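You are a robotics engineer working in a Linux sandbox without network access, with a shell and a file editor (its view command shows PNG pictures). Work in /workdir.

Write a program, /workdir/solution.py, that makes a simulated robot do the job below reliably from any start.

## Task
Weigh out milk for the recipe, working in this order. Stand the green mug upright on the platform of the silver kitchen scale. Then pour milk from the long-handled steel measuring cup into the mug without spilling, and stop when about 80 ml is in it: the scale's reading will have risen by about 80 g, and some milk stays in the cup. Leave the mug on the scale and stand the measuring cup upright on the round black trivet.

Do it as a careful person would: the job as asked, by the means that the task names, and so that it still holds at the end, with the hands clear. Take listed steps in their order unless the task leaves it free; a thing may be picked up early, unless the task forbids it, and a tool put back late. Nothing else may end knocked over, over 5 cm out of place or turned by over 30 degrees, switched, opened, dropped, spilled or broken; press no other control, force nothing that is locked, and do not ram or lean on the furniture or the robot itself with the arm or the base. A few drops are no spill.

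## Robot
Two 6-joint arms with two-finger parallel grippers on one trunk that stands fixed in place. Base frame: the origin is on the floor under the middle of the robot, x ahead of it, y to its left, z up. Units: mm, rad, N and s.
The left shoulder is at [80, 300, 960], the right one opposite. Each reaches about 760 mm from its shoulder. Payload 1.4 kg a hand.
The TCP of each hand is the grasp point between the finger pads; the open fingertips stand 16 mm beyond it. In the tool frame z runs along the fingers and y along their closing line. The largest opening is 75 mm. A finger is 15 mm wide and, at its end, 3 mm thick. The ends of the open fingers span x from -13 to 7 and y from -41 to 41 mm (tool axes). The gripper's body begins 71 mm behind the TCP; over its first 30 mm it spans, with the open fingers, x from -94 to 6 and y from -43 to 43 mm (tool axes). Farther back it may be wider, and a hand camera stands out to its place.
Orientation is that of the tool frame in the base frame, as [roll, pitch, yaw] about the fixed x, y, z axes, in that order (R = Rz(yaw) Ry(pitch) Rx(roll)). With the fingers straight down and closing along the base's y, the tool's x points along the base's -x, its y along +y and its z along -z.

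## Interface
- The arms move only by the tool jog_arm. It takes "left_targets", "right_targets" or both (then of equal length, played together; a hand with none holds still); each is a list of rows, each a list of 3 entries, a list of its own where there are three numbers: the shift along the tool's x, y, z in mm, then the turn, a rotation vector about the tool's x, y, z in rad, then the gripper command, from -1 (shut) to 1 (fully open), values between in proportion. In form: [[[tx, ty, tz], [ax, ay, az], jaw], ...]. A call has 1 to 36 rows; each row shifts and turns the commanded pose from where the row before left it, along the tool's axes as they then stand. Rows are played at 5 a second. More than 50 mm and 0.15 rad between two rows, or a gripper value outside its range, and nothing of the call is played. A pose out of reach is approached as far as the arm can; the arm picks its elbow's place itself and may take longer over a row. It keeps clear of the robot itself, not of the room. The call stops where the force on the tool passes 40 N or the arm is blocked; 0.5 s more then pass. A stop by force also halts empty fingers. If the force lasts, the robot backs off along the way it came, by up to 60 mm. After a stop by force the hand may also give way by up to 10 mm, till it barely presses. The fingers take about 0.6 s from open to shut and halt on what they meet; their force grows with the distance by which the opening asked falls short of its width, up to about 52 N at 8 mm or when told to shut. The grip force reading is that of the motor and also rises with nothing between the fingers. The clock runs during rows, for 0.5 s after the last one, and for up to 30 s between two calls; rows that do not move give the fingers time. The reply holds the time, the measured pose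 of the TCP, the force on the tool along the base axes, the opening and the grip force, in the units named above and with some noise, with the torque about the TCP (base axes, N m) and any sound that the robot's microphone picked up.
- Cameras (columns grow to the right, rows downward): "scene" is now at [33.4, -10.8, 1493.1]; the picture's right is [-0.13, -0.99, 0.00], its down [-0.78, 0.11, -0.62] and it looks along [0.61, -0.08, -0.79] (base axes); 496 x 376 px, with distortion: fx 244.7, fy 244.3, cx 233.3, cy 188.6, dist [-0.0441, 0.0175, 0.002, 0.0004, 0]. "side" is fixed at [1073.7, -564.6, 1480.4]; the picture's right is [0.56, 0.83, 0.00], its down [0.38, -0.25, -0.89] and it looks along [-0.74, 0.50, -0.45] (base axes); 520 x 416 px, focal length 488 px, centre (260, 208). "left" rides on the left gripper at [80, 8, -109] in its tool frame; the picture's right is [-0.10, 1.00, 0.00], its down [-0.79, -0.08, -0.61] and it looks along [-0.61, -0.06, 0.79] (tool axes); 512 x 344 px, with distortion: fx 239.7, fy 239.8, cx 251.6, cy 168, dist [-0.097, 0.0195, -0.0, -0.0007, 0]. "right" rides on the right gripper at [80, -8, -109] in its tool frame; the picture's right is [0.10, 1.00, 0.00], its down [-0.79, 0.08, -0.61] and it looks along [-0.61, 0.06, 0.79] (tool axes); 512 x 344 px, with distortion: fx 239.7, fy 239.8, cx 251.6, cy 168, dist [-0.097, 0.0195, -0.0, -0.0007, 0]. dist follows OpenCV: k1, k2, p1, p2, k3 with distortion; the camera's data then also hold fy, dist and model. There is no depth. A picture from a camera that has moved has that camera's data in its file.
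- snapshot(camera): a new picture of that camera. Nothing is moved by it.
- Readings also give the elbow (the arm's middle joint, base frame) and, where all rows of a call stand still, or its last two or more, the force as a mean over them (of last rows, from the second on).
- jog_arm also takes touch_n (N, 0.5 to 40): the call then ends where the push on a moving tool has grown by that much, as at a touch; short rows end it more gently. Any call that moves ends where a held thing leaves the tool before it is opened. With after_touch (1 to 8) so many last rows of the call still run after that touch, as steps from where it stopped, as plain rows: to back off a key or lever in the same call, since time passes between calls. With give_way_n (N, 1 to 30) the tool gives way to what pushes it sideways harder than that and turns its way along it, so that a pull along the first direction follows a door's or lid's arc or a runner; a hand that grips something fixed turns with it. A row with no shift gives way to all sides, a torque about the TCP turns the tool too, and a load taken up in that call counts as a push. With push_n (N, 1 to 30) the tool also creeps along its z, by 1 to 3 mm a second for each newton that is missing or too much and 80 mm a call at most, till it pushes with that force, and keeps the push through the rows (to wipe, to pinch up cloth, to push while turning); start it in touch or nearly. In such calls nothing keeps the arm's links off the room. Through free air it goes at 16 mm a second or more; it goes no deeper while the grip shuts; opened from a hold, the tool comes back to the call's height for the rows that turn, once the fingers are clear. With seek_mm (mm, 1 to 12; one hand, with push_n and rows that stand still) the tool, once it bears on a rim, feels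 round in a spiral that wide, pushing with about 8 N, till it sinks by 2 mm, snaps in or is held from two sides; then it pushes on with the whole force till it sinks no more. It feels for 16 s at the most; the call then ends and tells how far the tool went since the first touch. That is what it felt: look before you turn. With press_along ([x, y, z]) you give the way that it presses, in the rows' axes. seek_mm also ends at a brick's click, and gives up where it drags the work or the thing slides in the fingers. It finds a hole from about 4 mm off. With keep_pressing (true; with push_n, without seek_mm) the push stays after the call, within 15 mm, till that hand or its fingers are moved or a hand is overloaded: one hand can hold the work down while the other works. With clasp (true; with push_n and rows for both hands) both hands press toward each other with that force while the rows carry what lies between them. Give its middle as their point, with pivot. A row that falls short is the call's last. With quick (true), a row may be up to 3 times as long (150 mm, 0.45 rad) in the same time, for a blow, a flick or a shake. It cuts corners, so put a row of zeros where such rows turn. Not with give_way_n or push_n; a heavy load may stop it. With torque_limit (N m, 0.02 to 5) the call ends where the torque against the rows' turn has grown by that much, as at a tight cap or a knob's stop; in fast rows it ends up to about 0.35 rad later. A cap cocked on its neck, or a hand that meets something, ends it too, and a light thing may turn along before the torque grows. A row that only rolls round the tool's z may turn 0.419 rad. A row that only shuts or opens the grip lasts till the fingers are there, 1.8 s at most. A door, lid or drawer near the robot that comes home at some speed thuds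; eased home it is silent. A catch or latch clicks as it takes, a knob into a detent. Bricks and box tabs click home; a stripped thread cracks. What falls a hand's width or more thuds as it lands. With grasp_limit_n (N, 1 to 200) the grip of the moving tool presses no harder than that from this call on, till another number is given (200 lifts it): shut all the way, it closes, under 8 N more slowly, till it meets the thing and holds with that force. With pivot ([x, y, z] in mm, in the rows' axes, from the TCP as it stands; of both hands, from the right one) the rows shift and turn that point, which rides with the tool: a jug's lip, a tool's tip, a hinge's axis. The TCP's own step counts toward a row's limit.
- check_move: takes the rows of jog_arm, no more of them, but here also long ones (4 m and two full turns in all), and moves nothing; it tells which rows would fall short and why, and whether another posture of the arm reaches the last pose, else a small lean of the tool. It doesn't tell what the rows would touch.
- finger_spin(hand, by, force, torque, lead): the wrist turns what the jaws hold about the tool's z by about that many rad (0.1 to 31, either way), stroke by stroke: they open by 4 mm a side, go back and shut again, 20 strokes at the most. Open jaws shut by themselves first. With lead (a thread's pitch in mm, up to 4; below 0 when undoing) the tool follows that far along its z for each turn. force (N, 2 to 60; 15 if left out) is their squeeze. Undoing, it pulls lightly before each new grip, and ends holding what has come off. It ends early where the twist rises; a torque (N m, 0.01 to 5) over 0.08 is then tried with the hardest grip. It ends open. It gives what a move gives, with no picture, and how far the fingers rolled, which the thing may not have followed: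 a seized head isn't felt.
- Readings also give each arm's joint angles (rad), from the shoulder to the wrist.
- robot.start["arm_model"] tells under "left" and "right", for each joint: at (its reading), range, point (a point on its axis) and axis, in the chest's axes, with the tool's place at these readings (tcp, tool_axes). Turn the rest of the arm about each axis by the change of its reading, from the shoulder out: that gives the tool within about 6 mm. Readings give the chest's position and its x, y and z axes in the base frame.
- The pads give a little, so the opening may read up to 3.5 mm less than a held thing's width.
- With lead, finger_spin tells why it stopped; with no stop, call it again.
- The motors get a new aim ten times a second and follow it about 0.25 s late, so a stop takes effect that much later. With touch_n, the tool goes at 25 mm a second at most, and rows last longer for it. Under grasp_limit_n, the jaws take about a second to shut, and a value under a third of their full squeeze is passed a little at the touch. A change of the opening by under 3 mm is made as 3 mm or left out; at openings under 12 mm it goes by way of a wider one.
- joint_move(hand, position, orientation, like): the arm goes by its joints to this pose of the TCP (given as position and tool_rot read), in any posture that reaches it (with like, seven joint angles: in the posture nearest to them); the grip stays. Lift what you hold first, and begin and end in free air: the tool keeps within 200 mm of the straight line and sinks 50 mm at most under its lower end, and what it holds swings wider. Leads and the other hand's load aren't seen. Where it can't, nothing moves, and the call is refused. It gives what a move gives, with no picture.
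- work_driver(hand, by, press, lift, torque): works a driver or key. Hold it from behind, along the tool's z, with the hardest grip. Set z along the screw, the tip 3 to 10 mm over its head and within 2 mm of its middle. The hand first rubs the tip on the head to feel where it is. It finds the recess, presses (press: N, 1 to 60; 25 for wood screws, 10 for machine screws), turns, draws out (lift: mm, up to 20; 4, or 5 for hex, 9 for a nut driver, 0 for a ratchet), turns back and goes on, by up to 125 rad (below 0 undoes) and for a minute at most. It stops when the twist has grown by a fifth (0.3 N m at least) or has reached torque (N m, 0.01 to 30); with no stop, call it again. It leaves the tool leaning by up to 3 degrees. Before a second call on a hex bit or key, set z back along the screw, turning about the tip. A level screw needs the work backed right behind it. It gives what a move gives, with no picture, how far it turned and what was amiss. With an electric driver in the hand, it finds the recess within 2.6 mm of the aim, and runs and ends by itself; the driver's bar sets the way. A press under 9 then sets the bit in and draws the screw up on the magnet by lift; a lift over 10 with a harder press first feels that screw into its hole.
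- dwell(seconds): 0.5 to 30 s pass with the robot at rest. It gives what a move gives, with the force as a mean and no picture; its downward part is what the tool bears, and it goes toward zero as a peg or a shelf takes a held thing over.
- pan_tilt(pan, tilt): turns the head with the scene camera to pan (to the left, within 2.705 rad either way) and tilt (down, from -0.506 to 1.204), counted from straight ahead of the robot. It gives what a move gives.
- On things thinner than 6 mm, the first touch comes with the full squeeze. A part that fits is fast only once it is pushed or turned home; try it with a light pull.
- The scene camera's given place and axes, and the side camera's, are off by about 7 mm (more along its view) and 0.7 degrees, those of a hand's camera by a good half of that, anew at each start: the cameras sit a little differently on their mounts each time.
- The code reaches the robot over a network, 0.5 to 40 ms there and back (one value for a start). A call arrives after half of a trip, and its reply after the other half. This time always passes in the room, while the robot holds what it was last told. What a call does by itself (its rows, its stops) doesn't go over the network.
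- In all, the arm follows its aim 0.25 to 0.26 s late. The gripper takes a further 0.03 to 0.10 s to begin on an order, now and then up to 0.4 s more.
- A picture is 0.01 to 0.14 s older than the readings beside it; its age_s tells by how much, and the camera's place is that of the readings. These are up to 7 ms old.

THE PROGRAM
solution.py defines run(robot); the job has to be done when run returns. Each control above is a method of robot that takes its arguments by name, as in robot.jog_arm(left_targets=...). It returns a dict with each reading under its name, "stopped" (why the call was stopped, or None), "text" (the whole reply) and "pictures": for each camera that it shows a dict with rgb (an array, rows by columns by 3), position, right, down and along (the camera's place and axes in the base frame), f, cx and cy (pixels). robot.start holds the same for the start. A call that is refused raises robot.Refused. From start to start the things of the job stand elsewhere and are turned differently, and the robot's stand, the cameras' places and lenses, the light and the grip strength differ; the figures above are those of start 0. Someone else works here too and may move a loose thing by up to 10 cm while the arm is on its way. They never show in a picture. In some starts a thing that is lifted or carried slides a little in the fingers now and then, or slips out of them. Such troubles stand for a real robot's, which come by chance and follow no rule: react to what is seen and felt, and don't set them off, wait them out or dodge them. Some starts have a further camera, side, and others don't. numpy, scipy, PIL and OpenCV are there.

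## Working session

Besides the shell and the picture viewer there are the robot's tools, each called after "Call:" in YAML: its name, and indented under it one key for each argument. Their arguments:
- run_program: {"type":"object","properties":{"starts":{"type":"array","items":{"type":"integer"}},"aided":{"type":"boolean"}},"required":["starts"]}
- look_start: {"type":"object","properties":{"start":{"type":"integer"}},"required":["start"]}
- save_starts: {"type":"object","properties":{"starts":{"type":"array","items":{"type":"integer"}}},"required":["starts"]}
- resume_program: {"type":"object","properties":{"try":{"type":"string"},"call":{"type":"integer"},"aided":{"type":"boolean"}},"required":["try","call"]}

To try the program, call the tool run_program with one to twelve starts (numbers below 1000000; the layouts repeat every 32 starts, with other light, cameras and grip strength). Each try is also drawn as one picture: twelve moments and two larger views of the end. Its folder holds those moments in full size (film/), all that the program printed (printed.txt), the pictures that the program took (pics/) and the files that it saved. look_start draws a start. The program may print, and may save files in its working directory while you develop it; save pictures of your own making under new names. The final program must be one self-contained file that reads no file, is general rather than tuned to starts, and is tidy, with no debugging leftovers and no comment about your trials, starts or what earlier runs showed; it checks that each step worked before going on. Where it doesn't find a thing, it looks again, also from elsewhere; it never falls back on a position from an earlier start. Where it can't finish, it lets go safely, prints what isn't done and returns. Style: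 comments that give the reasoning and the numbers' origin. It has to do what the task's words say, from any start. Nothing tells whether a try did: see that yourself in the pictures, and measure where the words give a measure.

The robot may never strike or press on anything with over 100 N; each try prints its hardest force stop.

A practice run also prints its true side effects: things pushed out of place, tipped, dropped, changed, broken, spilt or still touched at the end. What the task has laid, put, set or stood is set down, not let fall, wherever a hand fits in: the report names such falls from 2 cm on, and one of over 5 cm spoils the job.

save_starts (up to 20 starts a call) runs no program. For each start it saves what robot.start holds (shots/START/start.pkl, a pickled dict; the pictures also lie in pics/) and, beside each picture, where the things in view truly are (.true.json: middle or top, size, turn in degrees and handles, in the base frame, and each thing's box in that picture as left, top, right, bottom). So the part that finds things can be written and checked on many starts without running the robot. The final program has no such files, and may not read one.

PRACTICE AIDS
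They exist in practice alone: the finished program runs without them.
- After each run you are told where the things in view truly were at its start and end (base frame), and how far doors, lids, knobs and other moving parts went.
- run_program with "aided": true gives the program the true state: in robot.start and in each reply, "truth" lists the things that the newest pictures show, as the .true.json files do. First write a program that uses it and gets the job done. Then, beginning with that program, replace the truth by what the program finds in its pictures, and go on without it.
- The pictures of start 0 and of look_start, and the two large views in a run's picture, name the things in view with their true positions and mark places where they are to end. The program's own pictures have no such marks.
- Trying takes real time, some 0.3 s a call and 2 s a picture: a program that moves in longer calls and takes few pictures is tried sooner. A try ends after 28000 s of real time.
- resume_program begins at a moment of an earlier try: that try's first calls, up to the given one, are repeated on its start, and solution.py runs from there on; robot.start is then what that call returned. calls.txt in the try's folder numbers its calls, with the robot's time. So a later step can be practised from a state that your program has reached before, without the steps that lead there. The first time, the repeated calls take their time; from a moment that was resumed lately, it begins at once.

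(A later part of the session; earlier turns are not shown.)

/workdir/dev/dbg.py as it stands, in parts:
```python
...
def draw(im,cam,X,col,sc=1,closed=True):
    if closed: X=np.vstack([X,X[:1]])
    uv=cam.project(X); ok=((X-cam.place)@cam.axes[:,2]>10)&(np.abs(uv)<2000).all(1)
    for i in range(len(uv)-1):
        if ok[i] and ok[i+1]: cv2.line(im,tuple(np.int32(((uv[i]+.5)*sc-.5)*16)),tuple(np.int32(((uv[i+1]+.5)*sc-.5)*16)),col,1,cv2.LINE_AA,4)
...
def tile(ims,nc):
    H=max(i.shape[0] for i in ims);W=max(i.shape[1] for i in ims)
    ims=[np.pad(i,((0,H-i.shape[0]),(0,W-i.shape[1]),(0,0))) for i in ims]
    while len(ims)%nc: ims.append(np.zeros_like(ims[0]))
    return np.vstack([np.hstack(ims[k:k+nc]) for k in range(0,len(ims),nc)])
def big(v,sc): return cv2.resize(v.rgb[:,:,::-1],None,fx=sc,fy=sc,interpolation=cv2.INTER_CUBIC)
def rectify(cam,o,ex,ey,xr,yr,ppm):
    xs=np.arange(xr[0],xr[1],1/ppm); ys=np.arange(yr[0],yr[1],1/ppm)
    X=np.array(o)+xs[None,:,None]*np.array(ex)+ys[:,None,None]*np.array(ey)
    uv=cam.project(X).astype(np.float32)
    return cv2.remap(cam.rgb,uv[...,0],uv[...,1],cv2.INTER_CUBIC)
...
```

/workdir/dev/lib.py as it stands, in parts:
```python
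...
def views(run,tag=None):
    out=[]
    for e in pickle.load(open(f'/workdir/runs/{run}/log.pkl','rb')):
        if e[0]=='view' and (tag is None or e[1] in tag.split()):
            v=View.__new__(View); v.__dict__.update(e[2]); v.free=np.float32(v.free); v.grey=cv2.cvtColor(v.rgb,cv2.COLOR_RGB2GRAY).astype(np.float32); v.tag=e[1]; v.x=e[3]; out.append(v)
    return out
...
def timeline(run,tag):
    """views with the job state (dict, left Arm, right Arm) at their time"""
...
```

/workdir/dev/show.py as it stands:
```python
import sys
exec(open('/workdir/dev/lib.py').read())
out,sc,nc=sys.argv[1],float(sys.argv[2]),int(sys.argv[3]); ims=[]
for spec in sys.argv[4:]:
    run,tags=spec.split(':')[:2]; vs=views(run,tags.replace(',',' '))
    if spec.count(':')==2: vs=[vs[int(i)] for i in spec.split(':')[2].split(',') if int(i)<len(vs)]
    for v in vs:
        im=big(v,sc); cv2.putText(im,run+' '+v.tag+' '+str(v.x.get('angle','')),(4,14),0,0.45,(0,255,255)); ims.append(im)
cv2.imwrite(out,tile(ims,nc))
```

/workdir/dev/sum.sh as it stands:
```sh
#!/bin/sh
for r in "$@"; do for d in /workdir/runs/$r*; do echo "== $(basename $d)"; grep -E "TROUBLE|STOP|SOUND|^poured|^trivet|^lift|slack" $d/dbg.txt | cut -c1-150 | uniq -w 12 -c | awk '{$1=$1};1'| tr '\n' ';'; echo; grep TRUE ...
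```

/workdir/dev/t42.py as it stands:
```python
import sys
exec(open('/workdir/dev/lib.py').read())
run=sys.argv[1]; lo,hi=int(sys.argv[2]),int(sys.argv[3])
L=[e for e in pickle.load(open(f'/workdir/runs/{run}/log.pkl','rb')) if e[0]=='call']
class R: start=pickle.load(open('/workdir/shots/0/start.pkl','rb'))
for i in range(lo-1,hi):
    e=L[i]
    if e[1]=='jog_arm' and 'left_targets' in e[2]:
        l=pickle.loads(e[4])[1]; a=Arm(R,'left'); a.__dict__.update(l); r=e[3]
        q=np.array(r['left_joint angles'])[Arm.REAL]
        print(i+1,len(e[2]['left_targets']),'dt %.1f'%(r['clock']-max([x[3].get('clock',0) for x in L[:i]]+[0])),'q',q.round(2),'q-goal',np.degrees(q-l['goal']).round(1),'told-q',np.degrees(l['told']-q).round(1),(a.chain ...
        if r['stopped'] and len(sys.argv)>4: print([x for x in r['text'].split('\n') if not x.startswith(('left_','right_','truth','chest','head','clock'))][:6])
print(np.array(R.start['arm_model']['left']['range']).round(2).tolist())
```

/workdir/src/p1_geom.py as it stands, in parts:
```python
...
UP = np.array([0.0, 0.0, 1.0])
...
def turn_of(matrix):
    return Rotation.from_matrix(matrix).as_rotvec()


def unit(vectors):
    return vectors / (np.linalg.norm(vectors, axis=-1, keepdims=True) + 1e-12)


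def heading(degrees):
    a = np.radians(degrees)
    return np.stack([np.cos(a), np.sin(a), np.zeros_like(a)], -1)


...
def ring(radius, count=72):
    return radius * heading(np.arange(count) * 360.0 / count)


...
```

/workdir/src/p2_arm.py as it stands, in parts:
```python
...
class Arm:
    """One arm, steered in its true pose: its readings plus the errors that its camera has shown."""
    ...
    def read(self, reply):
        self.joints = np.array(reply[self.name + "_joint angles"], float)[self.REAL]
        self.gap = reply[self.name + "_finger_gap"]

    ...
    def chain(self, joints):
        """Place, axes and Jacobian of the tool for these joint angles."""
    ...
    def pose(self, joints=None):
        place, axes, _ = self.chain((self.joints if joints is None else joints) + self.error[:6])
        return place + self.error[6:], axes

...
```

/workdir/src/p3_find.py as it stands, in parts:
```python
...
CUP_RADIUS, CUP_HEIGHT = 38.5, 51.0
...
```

```bash
cd /workdir; cat > dev/t43.py <<'EOF'
exec(open('/workdir/dev/lib.py').read())
import sys
for run in sys.argv[1:]:
    class R: start=pickle.load(open('/workdir/shots/%d/start.pkl'%(int(run.split('start')[1])%32),'rb'))
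    L=[e for e in pickle.load(open(f'/workdir/runs/{run}/log.pkl','rb')) if e[0]=='call']
    a=Arm(R,'left'); d=[]
    for e in L:
        if 'left_position' in e[3]:
            a.read(e[3]); p,A,_=a.chain(a.joints)
            d.append(np.r_[p-e[3]['left_position'],np.degrees(turn_of(A@Rotation.from_euler('xyz',e[3]['left_tool_rot']).as_matrix().T))])
    print(run,np.min(d,0).round(2),np.max(d,0).round(2))
print(R.start['arm_model']['left']['at'])
EOF
python3 dev/t43.py 022_start10 022_start19 022_start4; grep -E "TODO|TROUBLE|cup|shut|lift" runs/022_start10/dbg.txt | sed -n 1,70p | cut -c1-120
```

```text
022_start10 [-1.03 -1.17 -1.12 -0.12 -0.15 -0.17] [0.38 0.79 1.01 0.13 0.15 0.2 ]
022_start19 [-0.42 -0.59 -0.95 -0.1  -0.18 -0.18] [0.69 1.2  1.22 0.15 0.14 0.13]
022_start4 [-0.61 -0.5  -1.21 -0.11 -0.17 -0.1 ] [0.64 0.7  1.11 0.09 0.18 0.14]
[0.00593, 0.08465, 0.0, 1.52612, 1.52943, 1.57586, -0.00454]
  cup [714.4  68.6 900. ] -90.0 0.79
TODO ['stand the mug ', 'pour the milk', 'stand the meas'] 8
TROUBLE the mug is not where it was 14
  cup [717.5  68.8 900. ] -90.0 0.80
TODO ['stand the mug ', 'pour the milk', 'stand the meas'] 19
  cup [717.1  68.  900. ] -90.0 0.79
TODO ['pour the milk', 'stand the meas'] 48
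cup [-2.6  3.9  6.9] 0.94
cup [-5.  -1.5 -3.8] 0.85
cup [-1.6 -0.3 -0.1] 0.66
at cup [-0.3 -0.3  3.2]
at cup [-0.  -0.5  4.4]
shut 3.6 [-1.7 -1.6  3.4]
lift 3.6 [  1.4  -1.1 -15.3]
TROUBLE the left arm was stopped: stopped in row 1 (left hand): the arm was blocked; the commanded pose is now the measu
  cup [717.5  63.1 900. ] -88.5 0.77
TODO ['pour the milk', 'stand the meas'] 96
cup [-1.6  4.9  8.8] 0.94
cup [-4.8 -0.6 -4.4] 0.86
cup [-1.9 -0.8 -1.4] 0.69
at cup [-0.3 -1.2  3.3]
at cup [0.1 1.3 0.2]
TROUBLE the left arm was stopped: stopped in row 8 (left hand): the held thing left the tool; the commanded pose is now 
  cup [721.   68.2 900. ] -88.5 0.79
TODO ['pour the milk', 'stand the meas'] 130
cup [-3.9  4.6  6.7] 0.96
cup [-4.7 -1.3 -2.3] 0.88
cup [-2.1  0.5 -1.2] 0.76
at cup [0.4 0.2 4.2]
at cup [0.4 1.  3.5]
shut 0.0 [-0.6 -1.2 30.4]
TROUBLE the left hand has no proper hold 153
  cup [722.8  62.7 900. ] -75.0 0.76
TODO ['pour the milk', 'stand the meas'] 162
cup [-3.2 -0.3  8.3] 0.94
cup [-4.   2.2 -3.5] 0.90
cup [-2.3  0.5 -1.2] 0.83
at cup [-0.5 -0.6  3.9]
at cup [ 0.9  0.1 12. ]
shut 0.0 [-1.  -2.6 32. ]
TROUBLE the left hand has no proper hold 187
  cup [718.5  60.2 900. ] -72.0 0.81
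TODO ['pour the milk', 'stand the meas'] 196
cup [-2.4  3.2  9.8] 0.92
cup [-4.1 -0.4 -4.4] 0.89
cup [-2.3  2.1 -1.2] 0.79
at cup [-0.4 -0.8  2.7]
at cup [ 1.7 -0.5 12.7]
shut 0.0 [-1.1 -3.9 31. ]
TROUBLE the left hand has no proper hold 222
  cup [720.8  62.8 900. ] -72.0 0.81
TODO ['pour the milk', 'stand the meas'] 231
cup [-2.5  0.5  9.7] 0.94
cup [-4.3  1.1 -4. ] 0.90
cup [-2.3  0.2 -2.5] 0.81
at cup [ 0.7 -0.2  3.4]
at cup [ 2.   0.8 12.6]
shut 0.0 [-0.9 -4.9 28.7]
TROUBLE the left hand has no proper hold 258
  cup [726.   59.1 900. ] -66.0 0.81
TODO ['pour the milk', 'stand the meas'] 267
```

```bash
cd /workdir; cat dev/dbg.py | head -60; python3 dev/show.py dev/a.png 1 3 022_start10:at:0,1,2,3 022_start19:at:0 022_start4:at:0; python3 dev/t42.py 022_start10 112 122 | cut -c1-200;  python3 dev/t42.py 022_start10 147 154 | cut -c1-200
```

```text
import pickle
np.set_printoptions(precision=2,suppress=True,linewidth=200)
def draw(im,cam,X,col,sc=1,closed=True):
    if closed: X=np.vstack([X,X[:1]])
    uv=cam.project(X); ok=((X-cam.place)@cam.axes[:,2]>10)&(np.abs(uv)<2000).all(1)
    for i in range(len(uv)-1):
        if ok[i] and ok[i+1]: cv2.line(im,tuple(np.int32(((uv[i]+.5)*sc-.5)*16)),tuple(np.int32(((uv[i+1]+.5)*sc-.5)*16)),col,1,cv2.LINE_AA,4)
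def rect(c,a,b):
    P=np.array([[a,b,0],[-a,b,0],[-a,-b,0],[a,-b,0],[a,b,0]])
    return np.array(c)+np.vstack([np.linspace(P[i],P[i+1],20) for i in range(4)])
def tile(ims,nc):
    H=max(i.shape[0] for i in ims);W=max(i.shape[1] for i in ims)
    ims=[np.pad(i,((0,H-i.shape[0]),(0,W-i.shape[1]),(0,0))) for i in ims]
    while len(ims)%nc: ims.append(np.zeros_like(ims[0]))
    return np.vstack([np.hstack(ims[k:k+nc]) for k in range(0,len(ims),nc)])
def big(v,sc): return cv2.resize(v.rgb[:,:,::-1],None,fx=sc,fy=sc,interpolation=cv2.INTER_CUBIC)
def rectify(cam,o,ex,ey,xr,yr,ppm):
    xs=np.arange(xr[0],xr[1],1/ppm); ys=np.arange(yr[0],yr[1],1/ppm)
    X=np.array(o)+xs[None,:,None]*np.array(ex)+ys[:,None,None]*np.array(ey)
    uv=cam.project(X).astype(np.float32)
    return cv2.remap(cam.rgb,uv[...,0],uv[...,1],cv2.INTER_CUBIC)
def gridim(im,xr,yr,ppm,step=10):
    im=im[:,:,::-1].copy(); ov=im.copy()
    for x in range(int(np.ceil(xr[0]/step))*step,int(xr[1]),step):
        u=int((x-xr[0])*ppm); cv2.line(ov,(u,0),(u,im.shape[0]),(0,0,255) if x==0 else (0,255,255),1)
    for y in range(int(np.ceil(yr[0]/step))*step,int(yr[1]),step):
        v=int((y-yr[0])*ppm); cv2.line(ov,(0,v),(im.shape[1],v),(0,0,255) if y==0 else (0,255,255),1)
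    im=cv2.addWeighted(im,0.8,ov,0.2,0)
    for x in range(int(np.ceil(xr[0]/step/2))*step*2,int(xr[1]),step*2): cv2.putText(im,str(x),(int((x-xr[0])*ppm),10),0,0.35,(0,0,255))
    for y in range(int(np.ceil(yr[0]/step/2))*step*2,int(yr[1]),step*2): cv2.putText(im,str(y),(0,int((y-yr[0])*ppm)),0,0.35,(0,0,255))
    return im
def hand_view(entry,name):
    _,tag,r,H=entry; v=View(r['pictures'][name]); h=H[name]
    p=np.array(h[name+'_position']); R=Rotation.from_euler('xyz',h[name+'_tool_rot']).as_matrix()
    for part in gripper_parts(h[name+'_finger_gap']): v.hide(p+part@R.T,8)
    return v,p,R
112 1 dt 0.8 q [ 0.52  0.78  1.66 -0.84  1.51 -1.67] q-goal [ 0.2  0.1 -0.1 -0.2  0.2 -0. ] told-q [-0.   0.9 -0.4  0.3 -0.4 -0.5] [-0. -1.  0.] [-6.6, 4.3, 1.2] 34.9 
113 13 dt 3.1 q [ 0.52  0.93  1.36 -0.69  1.51 -1.67] q-goal [-0.2 -0.5  0.4 -0.1 -0.3 -0.1] told-q [ 0.3  1.1 -0.9  0.4  0.5 -0.5] [-0.  2.  3.] [-6.5, 3.9, 0.8] 34.9 
114 1 dt 0.8 q [ 0.52  0.94  1.35 -0.69  1.52 -1.67] q-goal [-0.1 -0.2  0.2 -0.1 -0.1 -0.1] told-q [ 0.3  1.1 -0.9  0.4  0.5 -0.5] [-0.  0.  2.] [-5.8, 3.1, 1.4] 34.9 
115 1 dt 0.7 q [ 0.52  0.94  1.35 -0.69  1.52 -1.67] q-goal [ 0.1 -0.2  0.   0.1  0.3 -0.1] told-q [ 0.2  1.3 -0.9  0.3  0.2 -0.5] [-0.  0.  2.] [-5.2, 3.3, 1.3] 34.9 
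116 1 dt 0.8 q [ 0.52  0.94  1.34 -0.69  1.52 -1.67] q-goal [ 0.2  0.3 -0.5 -0.1  0.3 -0.1] told-q [ 0.1  0.9 -0.3  0.4 -0.4 -0.5] [ 0. -2.  1.] [-2.9, 2.4, 0.3] 34.9 
117 1 dt 0.7 q [ 0.52  0.94  1.35 -0.68  1.52 -1.67] q-goal [-0.1  0.2 -0.1  0.3  0.  -0.1] told-q [-0.  -0.3  0.3  0.  -0.3 -0.5] [ 1.  1. -3.] [9.6, -5.9, -2.3] 34.9 
118 1 dt 0.8 q [ 0.52  0.94  1.35 -0.69  1.52 -1.67] q-goal [-0.1  0.2  0.2 -0.1  0.1 -0.1] told-q [-0.  -0.4  0.1 -0.2 -0.4 -0.5] [ 0.  1. -3.] [1.5, -1.5, -1.5] 34.9 
120 4 dt 1.5 q [ 0.52  0.94  1.35 -0.69  1.52 -1.67] q-goal [-0.1  0.2  0.3 -0.1  0.1  0. ] told-q [-0.  -0.4 -0.  -0.2 -0.4 -0.6] [ 0.  1. -4.] [2.3, -1.8, -1.5] 14.0 
121 12 dt 2.8 q [ 0.52  0.96  1.38 -0.79  1.51 -1.6 ] q-goal [-0.  -1.2  0.5  5.5  0.2 -0.1] told-q [-0.   1.2 -0.5 -7.  -0.5 -0.3] [  0.   1. -14.] [-0.4, -0.2, -0.3] 4.3 STOP
122 5 dt 1.8 q [ 0.52  0.96  1.38 -0.78  1.51 -1.6 ] q-goal [ 0.   0.1  0.   0.4 -0.1  0.4] told-q [0.  0.4 0.4 0.6 0.1 0.2] [ 0. -0. -3.] [1.2, -0.9, 1.0] 26.6 
[[-2.58, 3.02], [-1.54, 2.06], [0.0, 0.0], [0.03, 3.05], [-1.54, 1.54], [0.03, 3.11], [-2.06, 2.06]]
147 13 dt 3.2 q [ 0.51  0.93  1.36 -0.71  1.5  -1.67] q-goal [ 0.1 -0.3  0.3 -1.3 -0.2 -0.2] told-q [ 0.1  0.8 -0.7  1.6  0.4  0.5] [-1. -1.  7.] [-7.8, 4.0, 2.3] 35.6 
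148 1 dt 0.7 q [ 0.52  0.93  1.36 -0.7   1.51 -1.67] q-goal [ 0.2 -0.1  0.  -0.4 -0.  -0.1] told-q [-0.   0.8 -0.6  1.5  0.3  0.6] [-1. -2.  3.] [-5.7, 3.2, 1.1] 35.6 
149 1 dt 0.7 q [ 0.51  0.93  1.36 -0.7   1.51 -1.67] q-goal [-0.  -0.1  0.  -0.4 -0.1 -0.1] told-q [-0.   0.9 -0.6  1.8  0.5  0.6] [0. 0. 3.] [-3.4, 2.0, 2.1] 35.6 
150 1 dt 0.8 q [ 0.51  0.93  1.36 -0.69  1.51 -1.67] q-goal [-0.   0.   0.  -0.1  0.2 -0.1] told-q [-0.   0.8 -0.6  1.8  0.2  0.7] [0. 1. 0.] [-5.2, 3.7, 1.0] 35.6 
152 4 dt 1.4 q [ 0.51  0.94  1.36 -0.69  1.52 -1.67] q-goal [ 0.1  0.1  0.  -0.   0.4  0.2] told-q [-0.1  0.8 -0.6  1.6  0.   0.4] [ 0.  0. -1.] [-4.8, 3.9, 0.5] 14.4 
153 12 dt 3.0 q [ 0.51  0.96  1.37 -0.92  1.49 -1.62] q-goal [ 0.  -0.7 -0.1 -2.  -0.3 -1.2] told-q [-0.1  0.7  0.1  0.5  0.   0.9] [-2. -0. 18.] [-1.8, 0.7, 1.3] 0.0 
154 5 dt 1.7 q [ 0.51  0.97  1.37 -0.92  1.49 -1.61] q-goal [ 0.  -0.1 -0.1 -1.9 -0.3 -0.3] told-q [-0.1  0.6  0.5  1.4  0.1  0.6] [-1. -1.  9.] [-1.9, 1.7, 1.8] 25.9 
[[-2.58, 3.02], [-1.54, 2.06], [0.0, 0.0], [0.03, 3.05], [-1.54, 1.54], [0.03, 3.11], [-2.06, 2.06]]
```

View /workdir/dev/a.png

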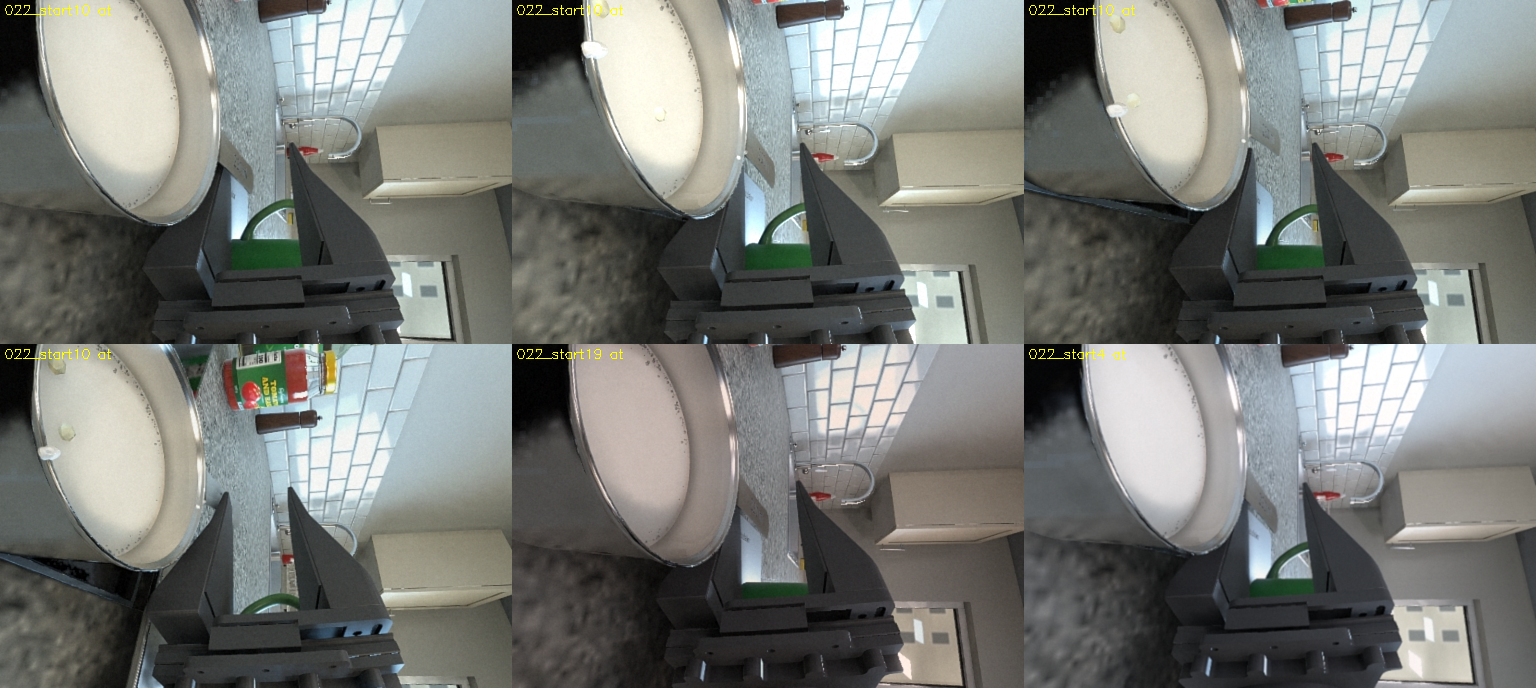

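```bash
cd /workdir; cat > dev/t44.py <<'EOF'
exec(open('/workdir/dev/lib.py').read())
import sys
for run in sys.argv[1:]:
  for v in timeline(run,'cup at'):
    t={x['name']:x for x in v.last.get('truth',[])[::-1]}
    c=t.get('measuring cup')
    if c: 
        base=np.array(c['centre'])-43.5*heading(c['yaw'])
        print(run,v.tag,'true',base.round(1)[:2],c['yaw'],c.get('tilt'),'job',v.job['cup'].round(1),v.job['cup_handle'],'tcp',v.L.pose()[0].round(1),'err',np.degrees(v.L.error[:6]).round(1),v.L.error[6:].round(1))
EOF
python3 dev/t44.py 022_start10 | head -20;  python3 dev/t44.py 022_start19 022_start4 | grep " at "
```

```text
022_start10 cup true [709.   66.5] -90.0 0 job [717.1  68.  900. ] -90.0 tcp [ 674.    54.5 1037.2] err [-1.6  2.2  0.6  3.8 -1.1  1.7] [22.2 -2.5  4.3]
022_start10 cup true [709.   66.5] -90.0 0 job [714.5  71.9 900. ] -90.0 tcp [674.2  45.1 997.1] err [-1.5  2.5  0.9  2.9 -1.6  1.6] [21.4 -2.3  1.4]
022_start10 cup true [709.   66.5] -90.0 0 job [709.5  70.4 900. ] -90.0 tcp [670.6  37.3 980.1] err [-1.5  2.3  0.7  3.3 -1.5  1.8] [21.5 -2.3  3. ]
022_start10 at true [709.   66.5] -90.0 0 job [707.9  70.1 900. ] -90.0 tcp [707.9  -4.4 954.4] err [-1.5  2.2  0.7  3.3 -1.6  1.8] [21.5 -2.3  3.1]
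022_start10 cup true [708.5  62.5] -88.0 0 job [717.5  63.1 900. ] -88.5 tcp [ 673.5   49.9 1038.5] err [-1.6  2.2  0.5  3.9 -1.3  1.7] [23.2 -2.8  4.9]
022_start10 cup true [708.5  62.5] -88.0 0 job [715.9  68.  900. ] -88.5 tcp [676.   42.2 999.1] err [-1.5  2.6  0.9  2.8 -1.7  1.5] [22.2 -2.4  1.2]
022_start10 cup true [708.5  62.5] -88.0 0 job [711.1  67.4 900. ] -88.5 tcp [672.7  34.3 982.4] err [-1.6  2.3  0.7  3.3 -1.5  1.8] [22.3 -2.4  3. ]
022_start10 at true [708.7  62.4] -87.0 0 job [709.2  66.6 900. ] -88.5 tcp [711.2  -6.1 950.2] err [-1.5  2.2  0.6  3.4 -1.7  1.9] [22.3 -2.4  3.6]
022_start10 cup true [710.7  66.4] -87.0 0 job [721.   68.2 900. ] -88.5 tcp [ 675.9   52.6 1040.5] err [-1.7  2.2  0.5  3.9 -1.3  1.7] [22.7 -2.4  4.5]
022_start10 cup true [710.7  66.4] -87.0 0 job [717.1  72.9 900. ] -88.5 tcp [ 677.5   44.4 1005.6] err [-1.6  2.5  0.9  3.1 -1.6  1.4] [21.9 -2.1  1.7]
022_start10 cup true [710.7  66.4] -87.0 0 job [712.4  71.6 900. ] -88.5 tcp [673.2  35.2 985.6] err [-1.6  2.3  0.7  3.2 -1.6  1.7] [21.9 -2.1  2.6]
022_start10 at true [712.7  62. ] -75.0 0 job [710.4  72.  900. ] -88.5 tcp [712.7  -1.  953.5] err [-1.6  2.3  0.6  3.4 -1.7  1.9] [21.9 -2.1  3.1]
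022_start10 cup true [713.7  62. ] -75.0 0 job [722.8  62.7 900. ] -75.0 tcp [ 682.3   36.9 1040.8] err [-1.6  2.2  0.5  3.9 -1.1  1.8] [23.  -3.   4.6]
022_start10 cup true [713.7  62. ] -75.0 0 job [719.6  62.4 900. ] -75.0 tcp [ 686.4   23.6 1004.8] err [-1.5  2.5  0.8  2.8 -1.5  1.5] [22.  -2.4  1.2]
022_start10 cup true [713.7  62. ] -75.0 0 job [715.5  64.6 900. ] -75.0 tcp [685.1  20.8 986.4] err [-1.5  2.4  0.6  3.2 -1.4  1.8] [22.1 -2.5  2.6]
022_start10 at true [713.1  59.9] -70.0 1 job [713.2  65.1 900. ] -75.0 tcp [733.3  -6.3 962. ] err [-1.5  2.3  0.6  3.3 -1.5  1.8] [22.1 -2.5  3.1]
022_start10 cup true [713.6  60.4] -72.0 0 job [718.5  60.2 900. ] -72.0 tcp [ 679.7   33.1 1039.4] err [-1.6  1.9  0.8  4.  -1.2  1.7] [20.4 -2.2  4.8]
022_start10 cup true [713.6  60.4] -72.0 0 job [716.2  63.3 900. ] -72.0 tcp [684.5  24.8 998.4] err [-1.5  2.3  1.2  2.7 -1.3  1.5] [19.2 -1.3  0.8]
022_start10 cup true [713.6  60.4] -72.0 0 job [712.1  63.  900. ] -72.0 tcp [684.3  18.8 986.8] err [-1.5  2.1  1.   3.2 -1.5  1.7] [19.4 -1.5  2.5]
022_start10 at true [714.4  59.6] -69.0 1 job [709.8  65.1 900. ] -72.0 tcp [734.4  -5.8 962.7] err [-1.5  2.   0.9  3.3 -1.6  1.8] [19.4 -1.5  3. ]
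022_start19 at true [709.  116.5] -90.0 0 job [702.5 119.1 900. ] -90.0 tcp [703.1  46.3 953.5] err [-0.5  2.4  0.7  4.2  1.3 -2. ] [19.4 -5.5  3.5]
022_start4 at true [659.   66.5] -90.0 0 job [668.2  76.3 900. ] -90.0 tcp [668.    1.7 956.7] err [-1.   0.3  0.  -1.7 -0.8 -2.1] [ 3.5  5.2 -3.7]
```

```bash
cd /workdir; cat > dev/t45.py <<'EOF'
exec(open('/workdir/dev/lib.py').read())
import sys
ims=[]
for spec in sys.argv[1:]:
  run,idx=spec.split(':'); vs=timeline(run,'cup at')
  for i in idx.split(','):
    v=vs[int(i)]; sc=2; im=big(v,sc); c=v.job['cup']; h=v.job['cup_handle']
    if v.tag=='cup': c=v.x['found']
    draw(im,v,c+ring(CUP_RADIUS)+51*UP,(0,0,255),sc); draw(im,v,c+ring(36),(0,0,255),sc)
    w=heading(h+90); draw(im,v,c+50*UP+np.array([38*heading(h)+8*w,126*heading(h)+8*w,126*heading(h)-8*w,38*heading(h)-8*w]),(0,255,0),sc)
    p,A=v.L.pose(); g=v.L.gap
    for s in (-1,1): draw(im,v,p+np.array([[7,s*g/2,-20],[5,s*g/2,16],[-7,s*g/2,16],[-23,s*g/2,-9]])@A.T,(255,255,0),sc,False)
    ims.append(im[0:520,200:720])
cv2.imwrite('/workdir/dev/a.png',tile(ims,3))
EOF
python3 dev/t45.py 022_start10:2,3,10 022_start4:2,3 022_start19:3
```

```text
(no output)
```

View /workdir/dev/a.png

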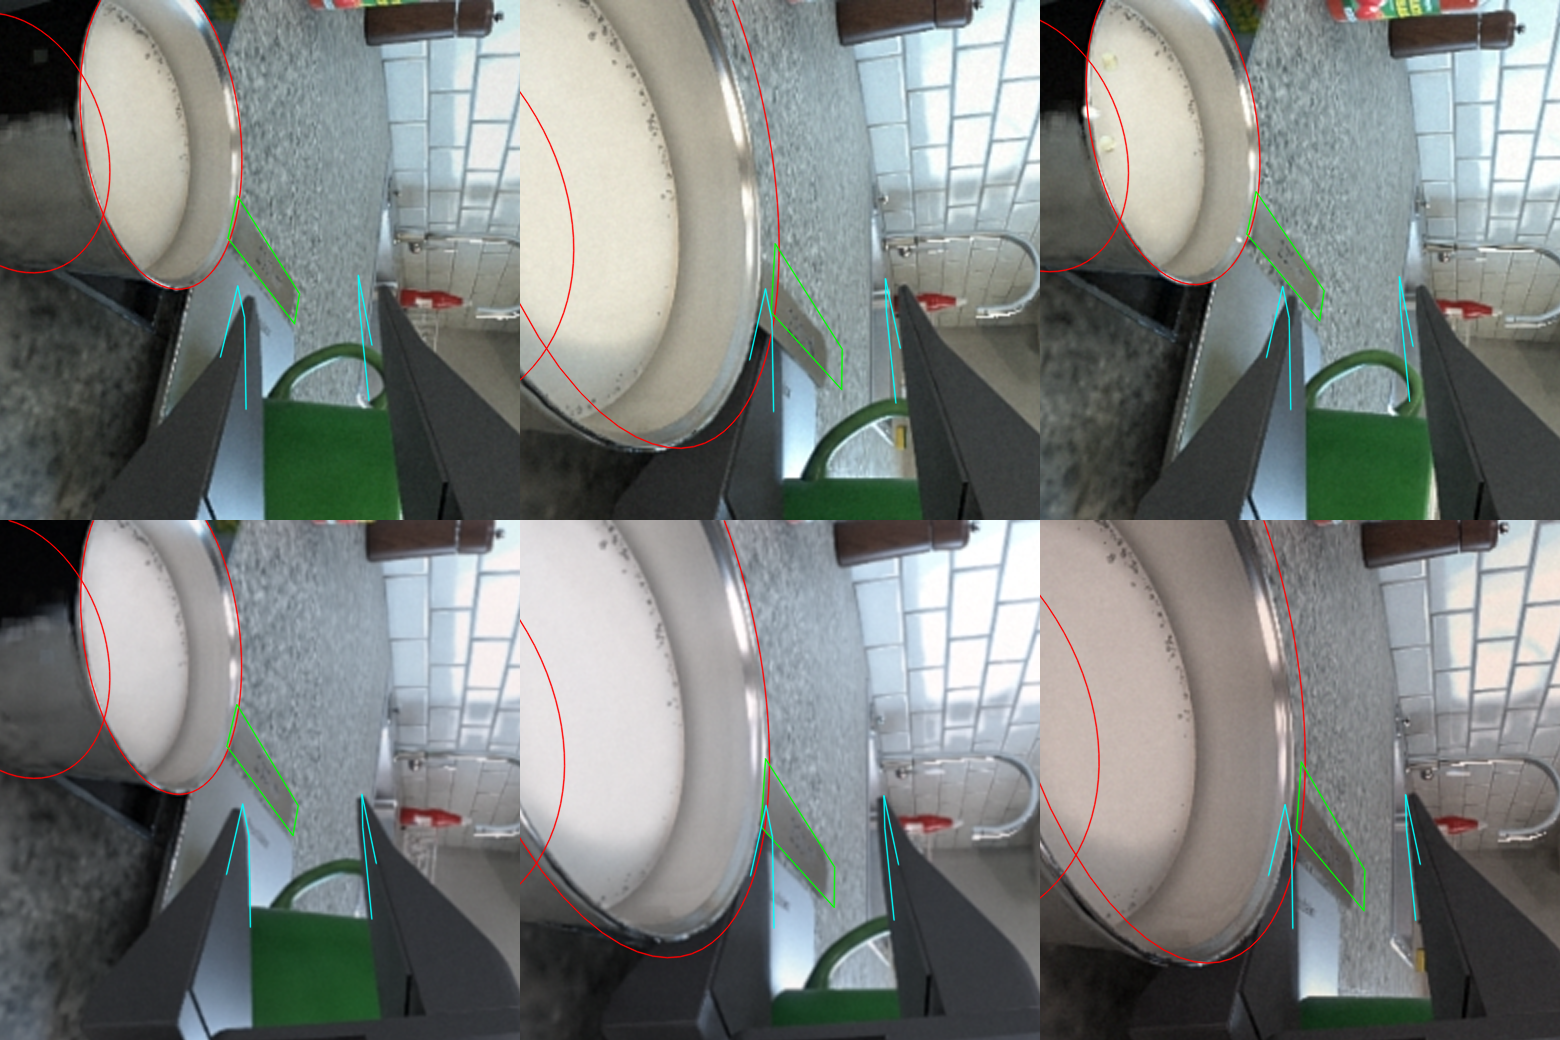

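```bash
cd /workdir; grep -v "^ sq" runs/022_start6/dbg.txt | grep -B12 -A8 "TROUBLE" | cut -c1-130 | tail -32; echo ======; grep -v "^ sq" runs/022_start15/dbg.txt | tail -32 | cut -c1-130; echo =====; grep -v "^ sq" runs/022_start13/dbg.txt | grep -A14 "^trivet" | cut -c1-130 | head -24
```

```text
read 300 0.941 0.059
watch l [ 2.6 -6.2  3.5] 0.67
cup [-3.   4.1  7.6] 0.93
cup [-1.9 -0.1 -3.1] 0.84
cup [-0.8 -1.  -0.1] 0.66
at cup [0.3 0.3 3.3]
at cup [0.2 0.7 3.3]
shut 2.2 [-1.2 -0.8  2.5]
lift 2.2 [ 0.9 -1.2 -0.6]
watch r [ 3.7 -3.3  6.2] 0.78
spot [ 9.6 -8.8  4.5] 0.89 TRUE tilt 10 mid/lat/h [ 6.1 -9.9 59.7]
watch r [ 3.9 53.   6.1] 0.39
TROUBLE the mug is not where it was 70
low [ 1.7  0.3 17. ]
down 5 [1.5 0.7 3.9]
  scale [ 616.3 -100.1  918. ] -0.5 ['0.43', '0.59']
  trivet [479.2 166.7 918. ] 0.81
  cup [703.3  73.2 900. ] -94.5 0.83
  mug [ 636.2 -112.7  918. ] 0.80
TODO ['pour the milk', 'stand the meas'] 87
scale r [27.7 -3.   2.9] 0.67
======
tip 58.0
read 379 0.971 0.029
spot [2.  0.8 1.6] 0.75 TRUE tilt 58 mid/lat/h [ 3.8  0.7 17.6]
tip 58.7
read 382 0.952 0.028
spot [2.8 0.1 0.3] 0.75 TRUE tilt 58 mid/lat/h [ 5.1  1.3 14.7]
read 379 0.971 0.027
poured 79
trivet [-10.1  -5.3   0. ] 0.68
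low [ 0.3 -1.4  4.9]
down 5 [ 0.3 -0.4 -3. ]
down 11 [ 0.5 -0.2 -3.7]
  scale [ 623.6 -108.4  918. ] -0.5 ['0.26', '0.59']
  trivet [759.4 143.1 918. ] 0.56
  cup [492.3 223.7 900. ] -57.0 0.46
  mug [ 634.9 -118.6  918. ] 0.83
TODO ['stand the meas'] 143
scale r [-7.2 14.8 -6. ] 0.65
scale r [ 2.7 -0.4 -2.4] 0.65
watch l [-12.7  15.3  -4.5] 0.59
cup [-19.9  -4.9  30.2] 0.71
cup [-5.7  0.8 -0.9] 0.60
cup [-12.2   3.4   9.7] 0.56
at cup [ 0.4 -0.1  3.3]
at cup [0.2 0.1 2. ]
shut 0.0 [ 1.8  1.1 15.1]
TROUBLE the left hand has no proper hold 163
  scale [ 623.1 -107.9  918. ] -0.2 ['0.52', '0.59']
  trivet [474.6 207.6 918. ] 0.66
  cup [503.6 218.8 900. ] -39.0 0.41
  mug [ 634.4 -118.3  918. ] 0.83
TODO [] 172
=====
trivet [-14.2   7.2   0. ] 0.66
low [-1.1 -1.7  4.7]
down 5 [-2.2 -0.7 -4.2]
down 11 [-0.7 -1.7 -3.7]
  scale [565.3 -48.3 918. ] -0.4 ['0.22', '0.62']
  trivet [703.6 196.1 918. ] 0.46
  trivet [419.5 197.  918. ] 0.53
  trivet [422.7 198.6 918. ] 0.54
  trivet [ 508.7 -314.5  918. ] 0.15
  trivet [719.6 547.8 918. ] 0.54
TROUBLE cannot see the trivet, the measuring cup, the mug 144
  scale [565.4 -49.  918. ] -0.2 ['0.22', '0.61']
  trivet [702.8 197.4 918. ] 0.46
  trivet [419.9 196.5 918. ] 0.52
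  trivet [422.1 198.3 918. ] 0.54
```

```bash
cd /workdir; cat > dev/t46.py <<'EOF'
exec(open('/workdir/dev/lib.py').read())
ims=[]
vs=views('022_start6','watch')
for v in vs[1:3]:
    im=big(v,1.5); b=v.x['found']; draw(im,v,b+ring(39)+95*UP,(0,0,255),1.5); draw(im,v,b+ring(39),(0,0,255),1.5); im[cv2.resize(v.free,im.shape[1::-1])<.5]//=2; ims.append(im)
for run,i in (('022_start15',2),('022_start13',2)):
    vs=views(run,'scene'); v=vs[i] if run!='022_start15' else vs[-2]; ims.append(big(v,3)[150:666,300:1068])
cv2.imwrite('/workdir/dev/a.png',tile(ims,2))
EOF
python3 dev/t46.py
```

```text
(no output)
```

View /workdir/dev/a.png

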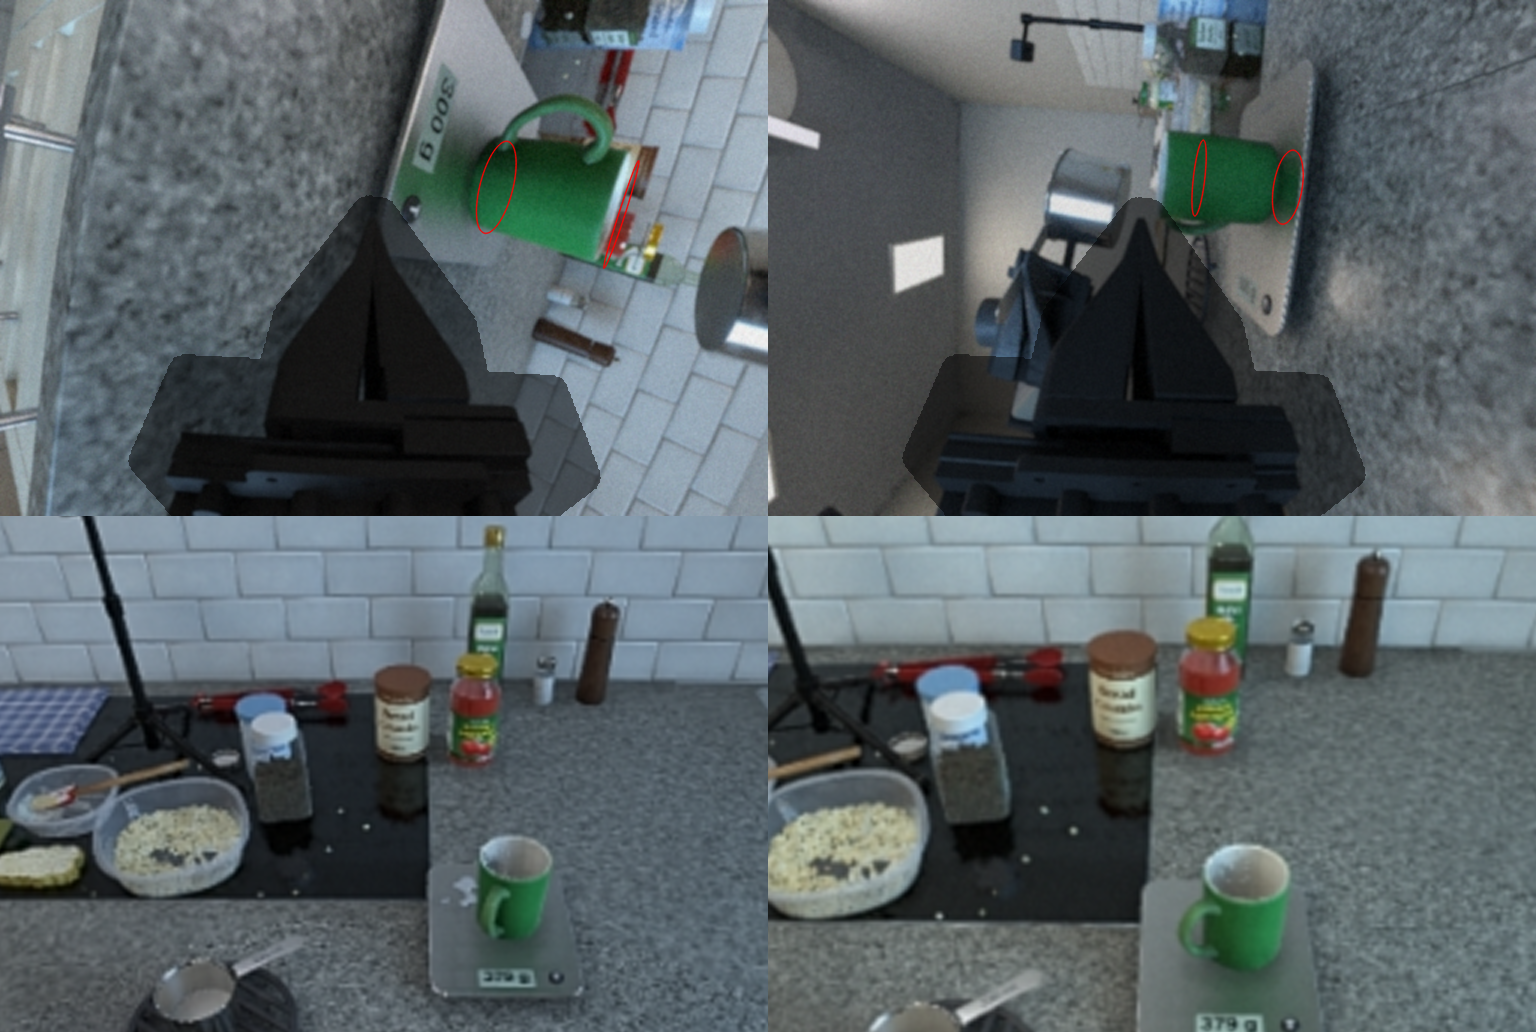

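```bash
cd /workdir; cat > dev/t47.py <<'EOF'
exec(open('/workdir/dev/lib.py').read())
import sys,os
ims=[]
for d in sorted(sum((glob.glob('/workdir/runs/%s*'%r) for r in sys.argv[1:]),[])):
    run=os.path.basename(d); v=timeline(run,'scene')[-1]
    c=v.job['scale']; im=rectify(v,c,[0,-1,0],[-1,0,0],(-170,130),(-220,130),0.9)[:,:,::-1].copy(); cv2.putText(im,run,(4,14),0,0.45,(0,255,255)); ims.append(im)
cv2.imwrite('/workdir/dev/a.png',tile(ims,6))
EOF
python3 dev/t47.py 021 022; grep -E "^tip|^read|^spot" runs/022_start15/dbg.txt | tr '\n' ' ' | sed 's/tip/\ntip/g; s/TRUE tilt//g; s/mid.lat.h//g' | cut -c1-130
```

```text
read 300 0.953 0.059 spot [ 3.3 -7.6  5.2] 0.92  10  [-0.  -6.5 59.8] spot [-0.3 -7.8  2.7] 0.76  10  [ 3.3  1.7 26.8] spot [-4.1 
tip 13.0 read 300 0.963 0.071 spot [-4.5  0.6 -1.3] 0.58  13  [ 5.4  2.  22.1] 
tip 16.0 read 300 0.963 0.071 spot [-2.4 -0.7 -1. ] 0.67  16  [ 2.4  1.1 24.4] 
tip 19.0 read 300 0.964 0.067 spot [-1.1 -0.5  2.9] 0.69  19  [ 2.7  1.3 20.9] 
tip 22.0 read 300 0.965 0.068 spot [ 3.3 -0.1  0.4] 0.65  22  [ 2.1  2.  15.5] 
tip 25.0 read 300 0.961 0.067 spot [2.9 0.5 0.5] 0.79  25  [ 2.2  0.7 20.3] 
tip 28.0 read 300 0.964 0.065 spot [ 1.8 -0.5  0.2] 0.83  28  [ 1.8  0.6 19.2] 
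tip 31.0 read 300 0.958 0.068 spot [ 1.7  1.3 -0.3] 0.86  31  [ 2.6  0.7 20.3] 
tip 34.0 read 304 0.964 0.067 spot [ 0.9 -0.6  2. ] 0.86  34  [ 1.9  0.5 21.5] 
tip 37.0 read 316 0.970 0.022 spot [1.4 0.1 0.2] 0.79  37  [ 3.6  1.3 20. ] 
tip 40.0 read 328 0.956 0.024 spot [2.8 0.6 0.9] 0.78  40  [ 2.6  0.2 19.6] 
tip 43.0 read 337 0.976 0.071 spot [4.9 0.3 1.8] 0.76  43  [ 3.3  0.9 18.4] 
tip 46.0 read 346 0.972 0.025 spot [5.1 0.5 1.4] 0.80  45  [ 4.2  1.5 20.1] 
tip 49.0 read 356 0.963 0.026 spot [5.5 1.6 0.5] 0.80  49  [ 3.8  1.  17.7] 
tip 52.0 read 364 0.965 0.016 spot [5.  0.9 1.2] 0.81  52  [ 4.2  0.6 18.1] 
tip 55.0 read 372 0.983 0.079 spot [ 3.  -0.3  0.2] 0.79  54  [ 4.8  1.  19.2] 
tip 57.0 read 376 0.976 0.021 spot [ 3.   1.5 -0. ] 0.75  57  [ 4.1  1.5 15. ] 
tip 58.0 read 379 0.971 0.029 spot [2.  0.8 1.6] 0.75  58  [ 3.8  0.7 17.6] 
tip 58.7 read 382 0.952 0.028 spot [2.8 0.1 0.3] 0.75  58  [ 5.1  1.3 14.7] read 379 0.971 0.027 
```

View /workdir/dev/a.png

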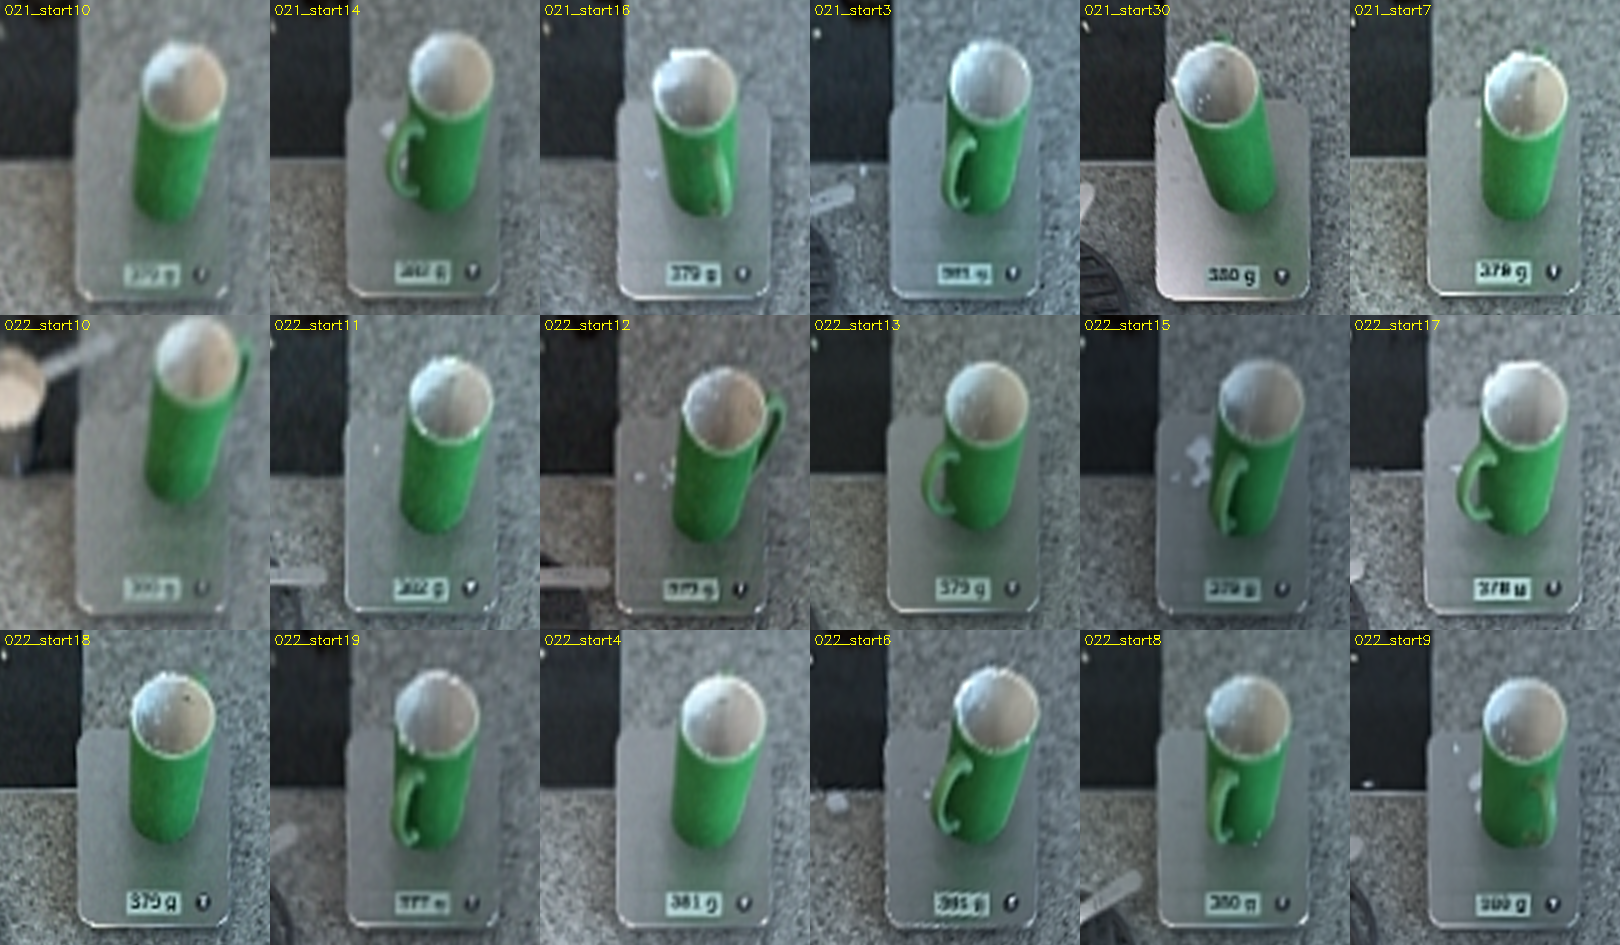

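```bash
cd /workdir; cat > dev/t48.py <<'EOF'
exec(open('/workdir/dev/lib.py').read())
import sys
ims=[]
for spec in sys.argv[1:]:
  run,idx=spec.split(':'); vs=views(run,'spot')
  for i in eval(idx):
    if i>=len(vs): continue
    v=vs[i]; c=v.x['mug']; w=heading(v.x['way']); ex=unit(np.cross(c-v.place,UP))
    im=rectify(v,c+95*UP,ex,-UP,(-85,65),(-80,110),1.5)[:,:,::-1].copy(); cv2.putText(im,'%s %d %s'%(run[4:],i,v.x['truth']['cup']['tilt'] if 'cup' in v.x['truth'] else ''),(4,14),0,0.45,(0,255,255)); ims.append(im)
cv2.imwrite('/workdir/dev/a.png',tile(ims,7))
EOF
python3 dev/t48.py "022_start15:range(8,22)" "022_start9:range(8,22,2)"
```

```text
(no output)
```

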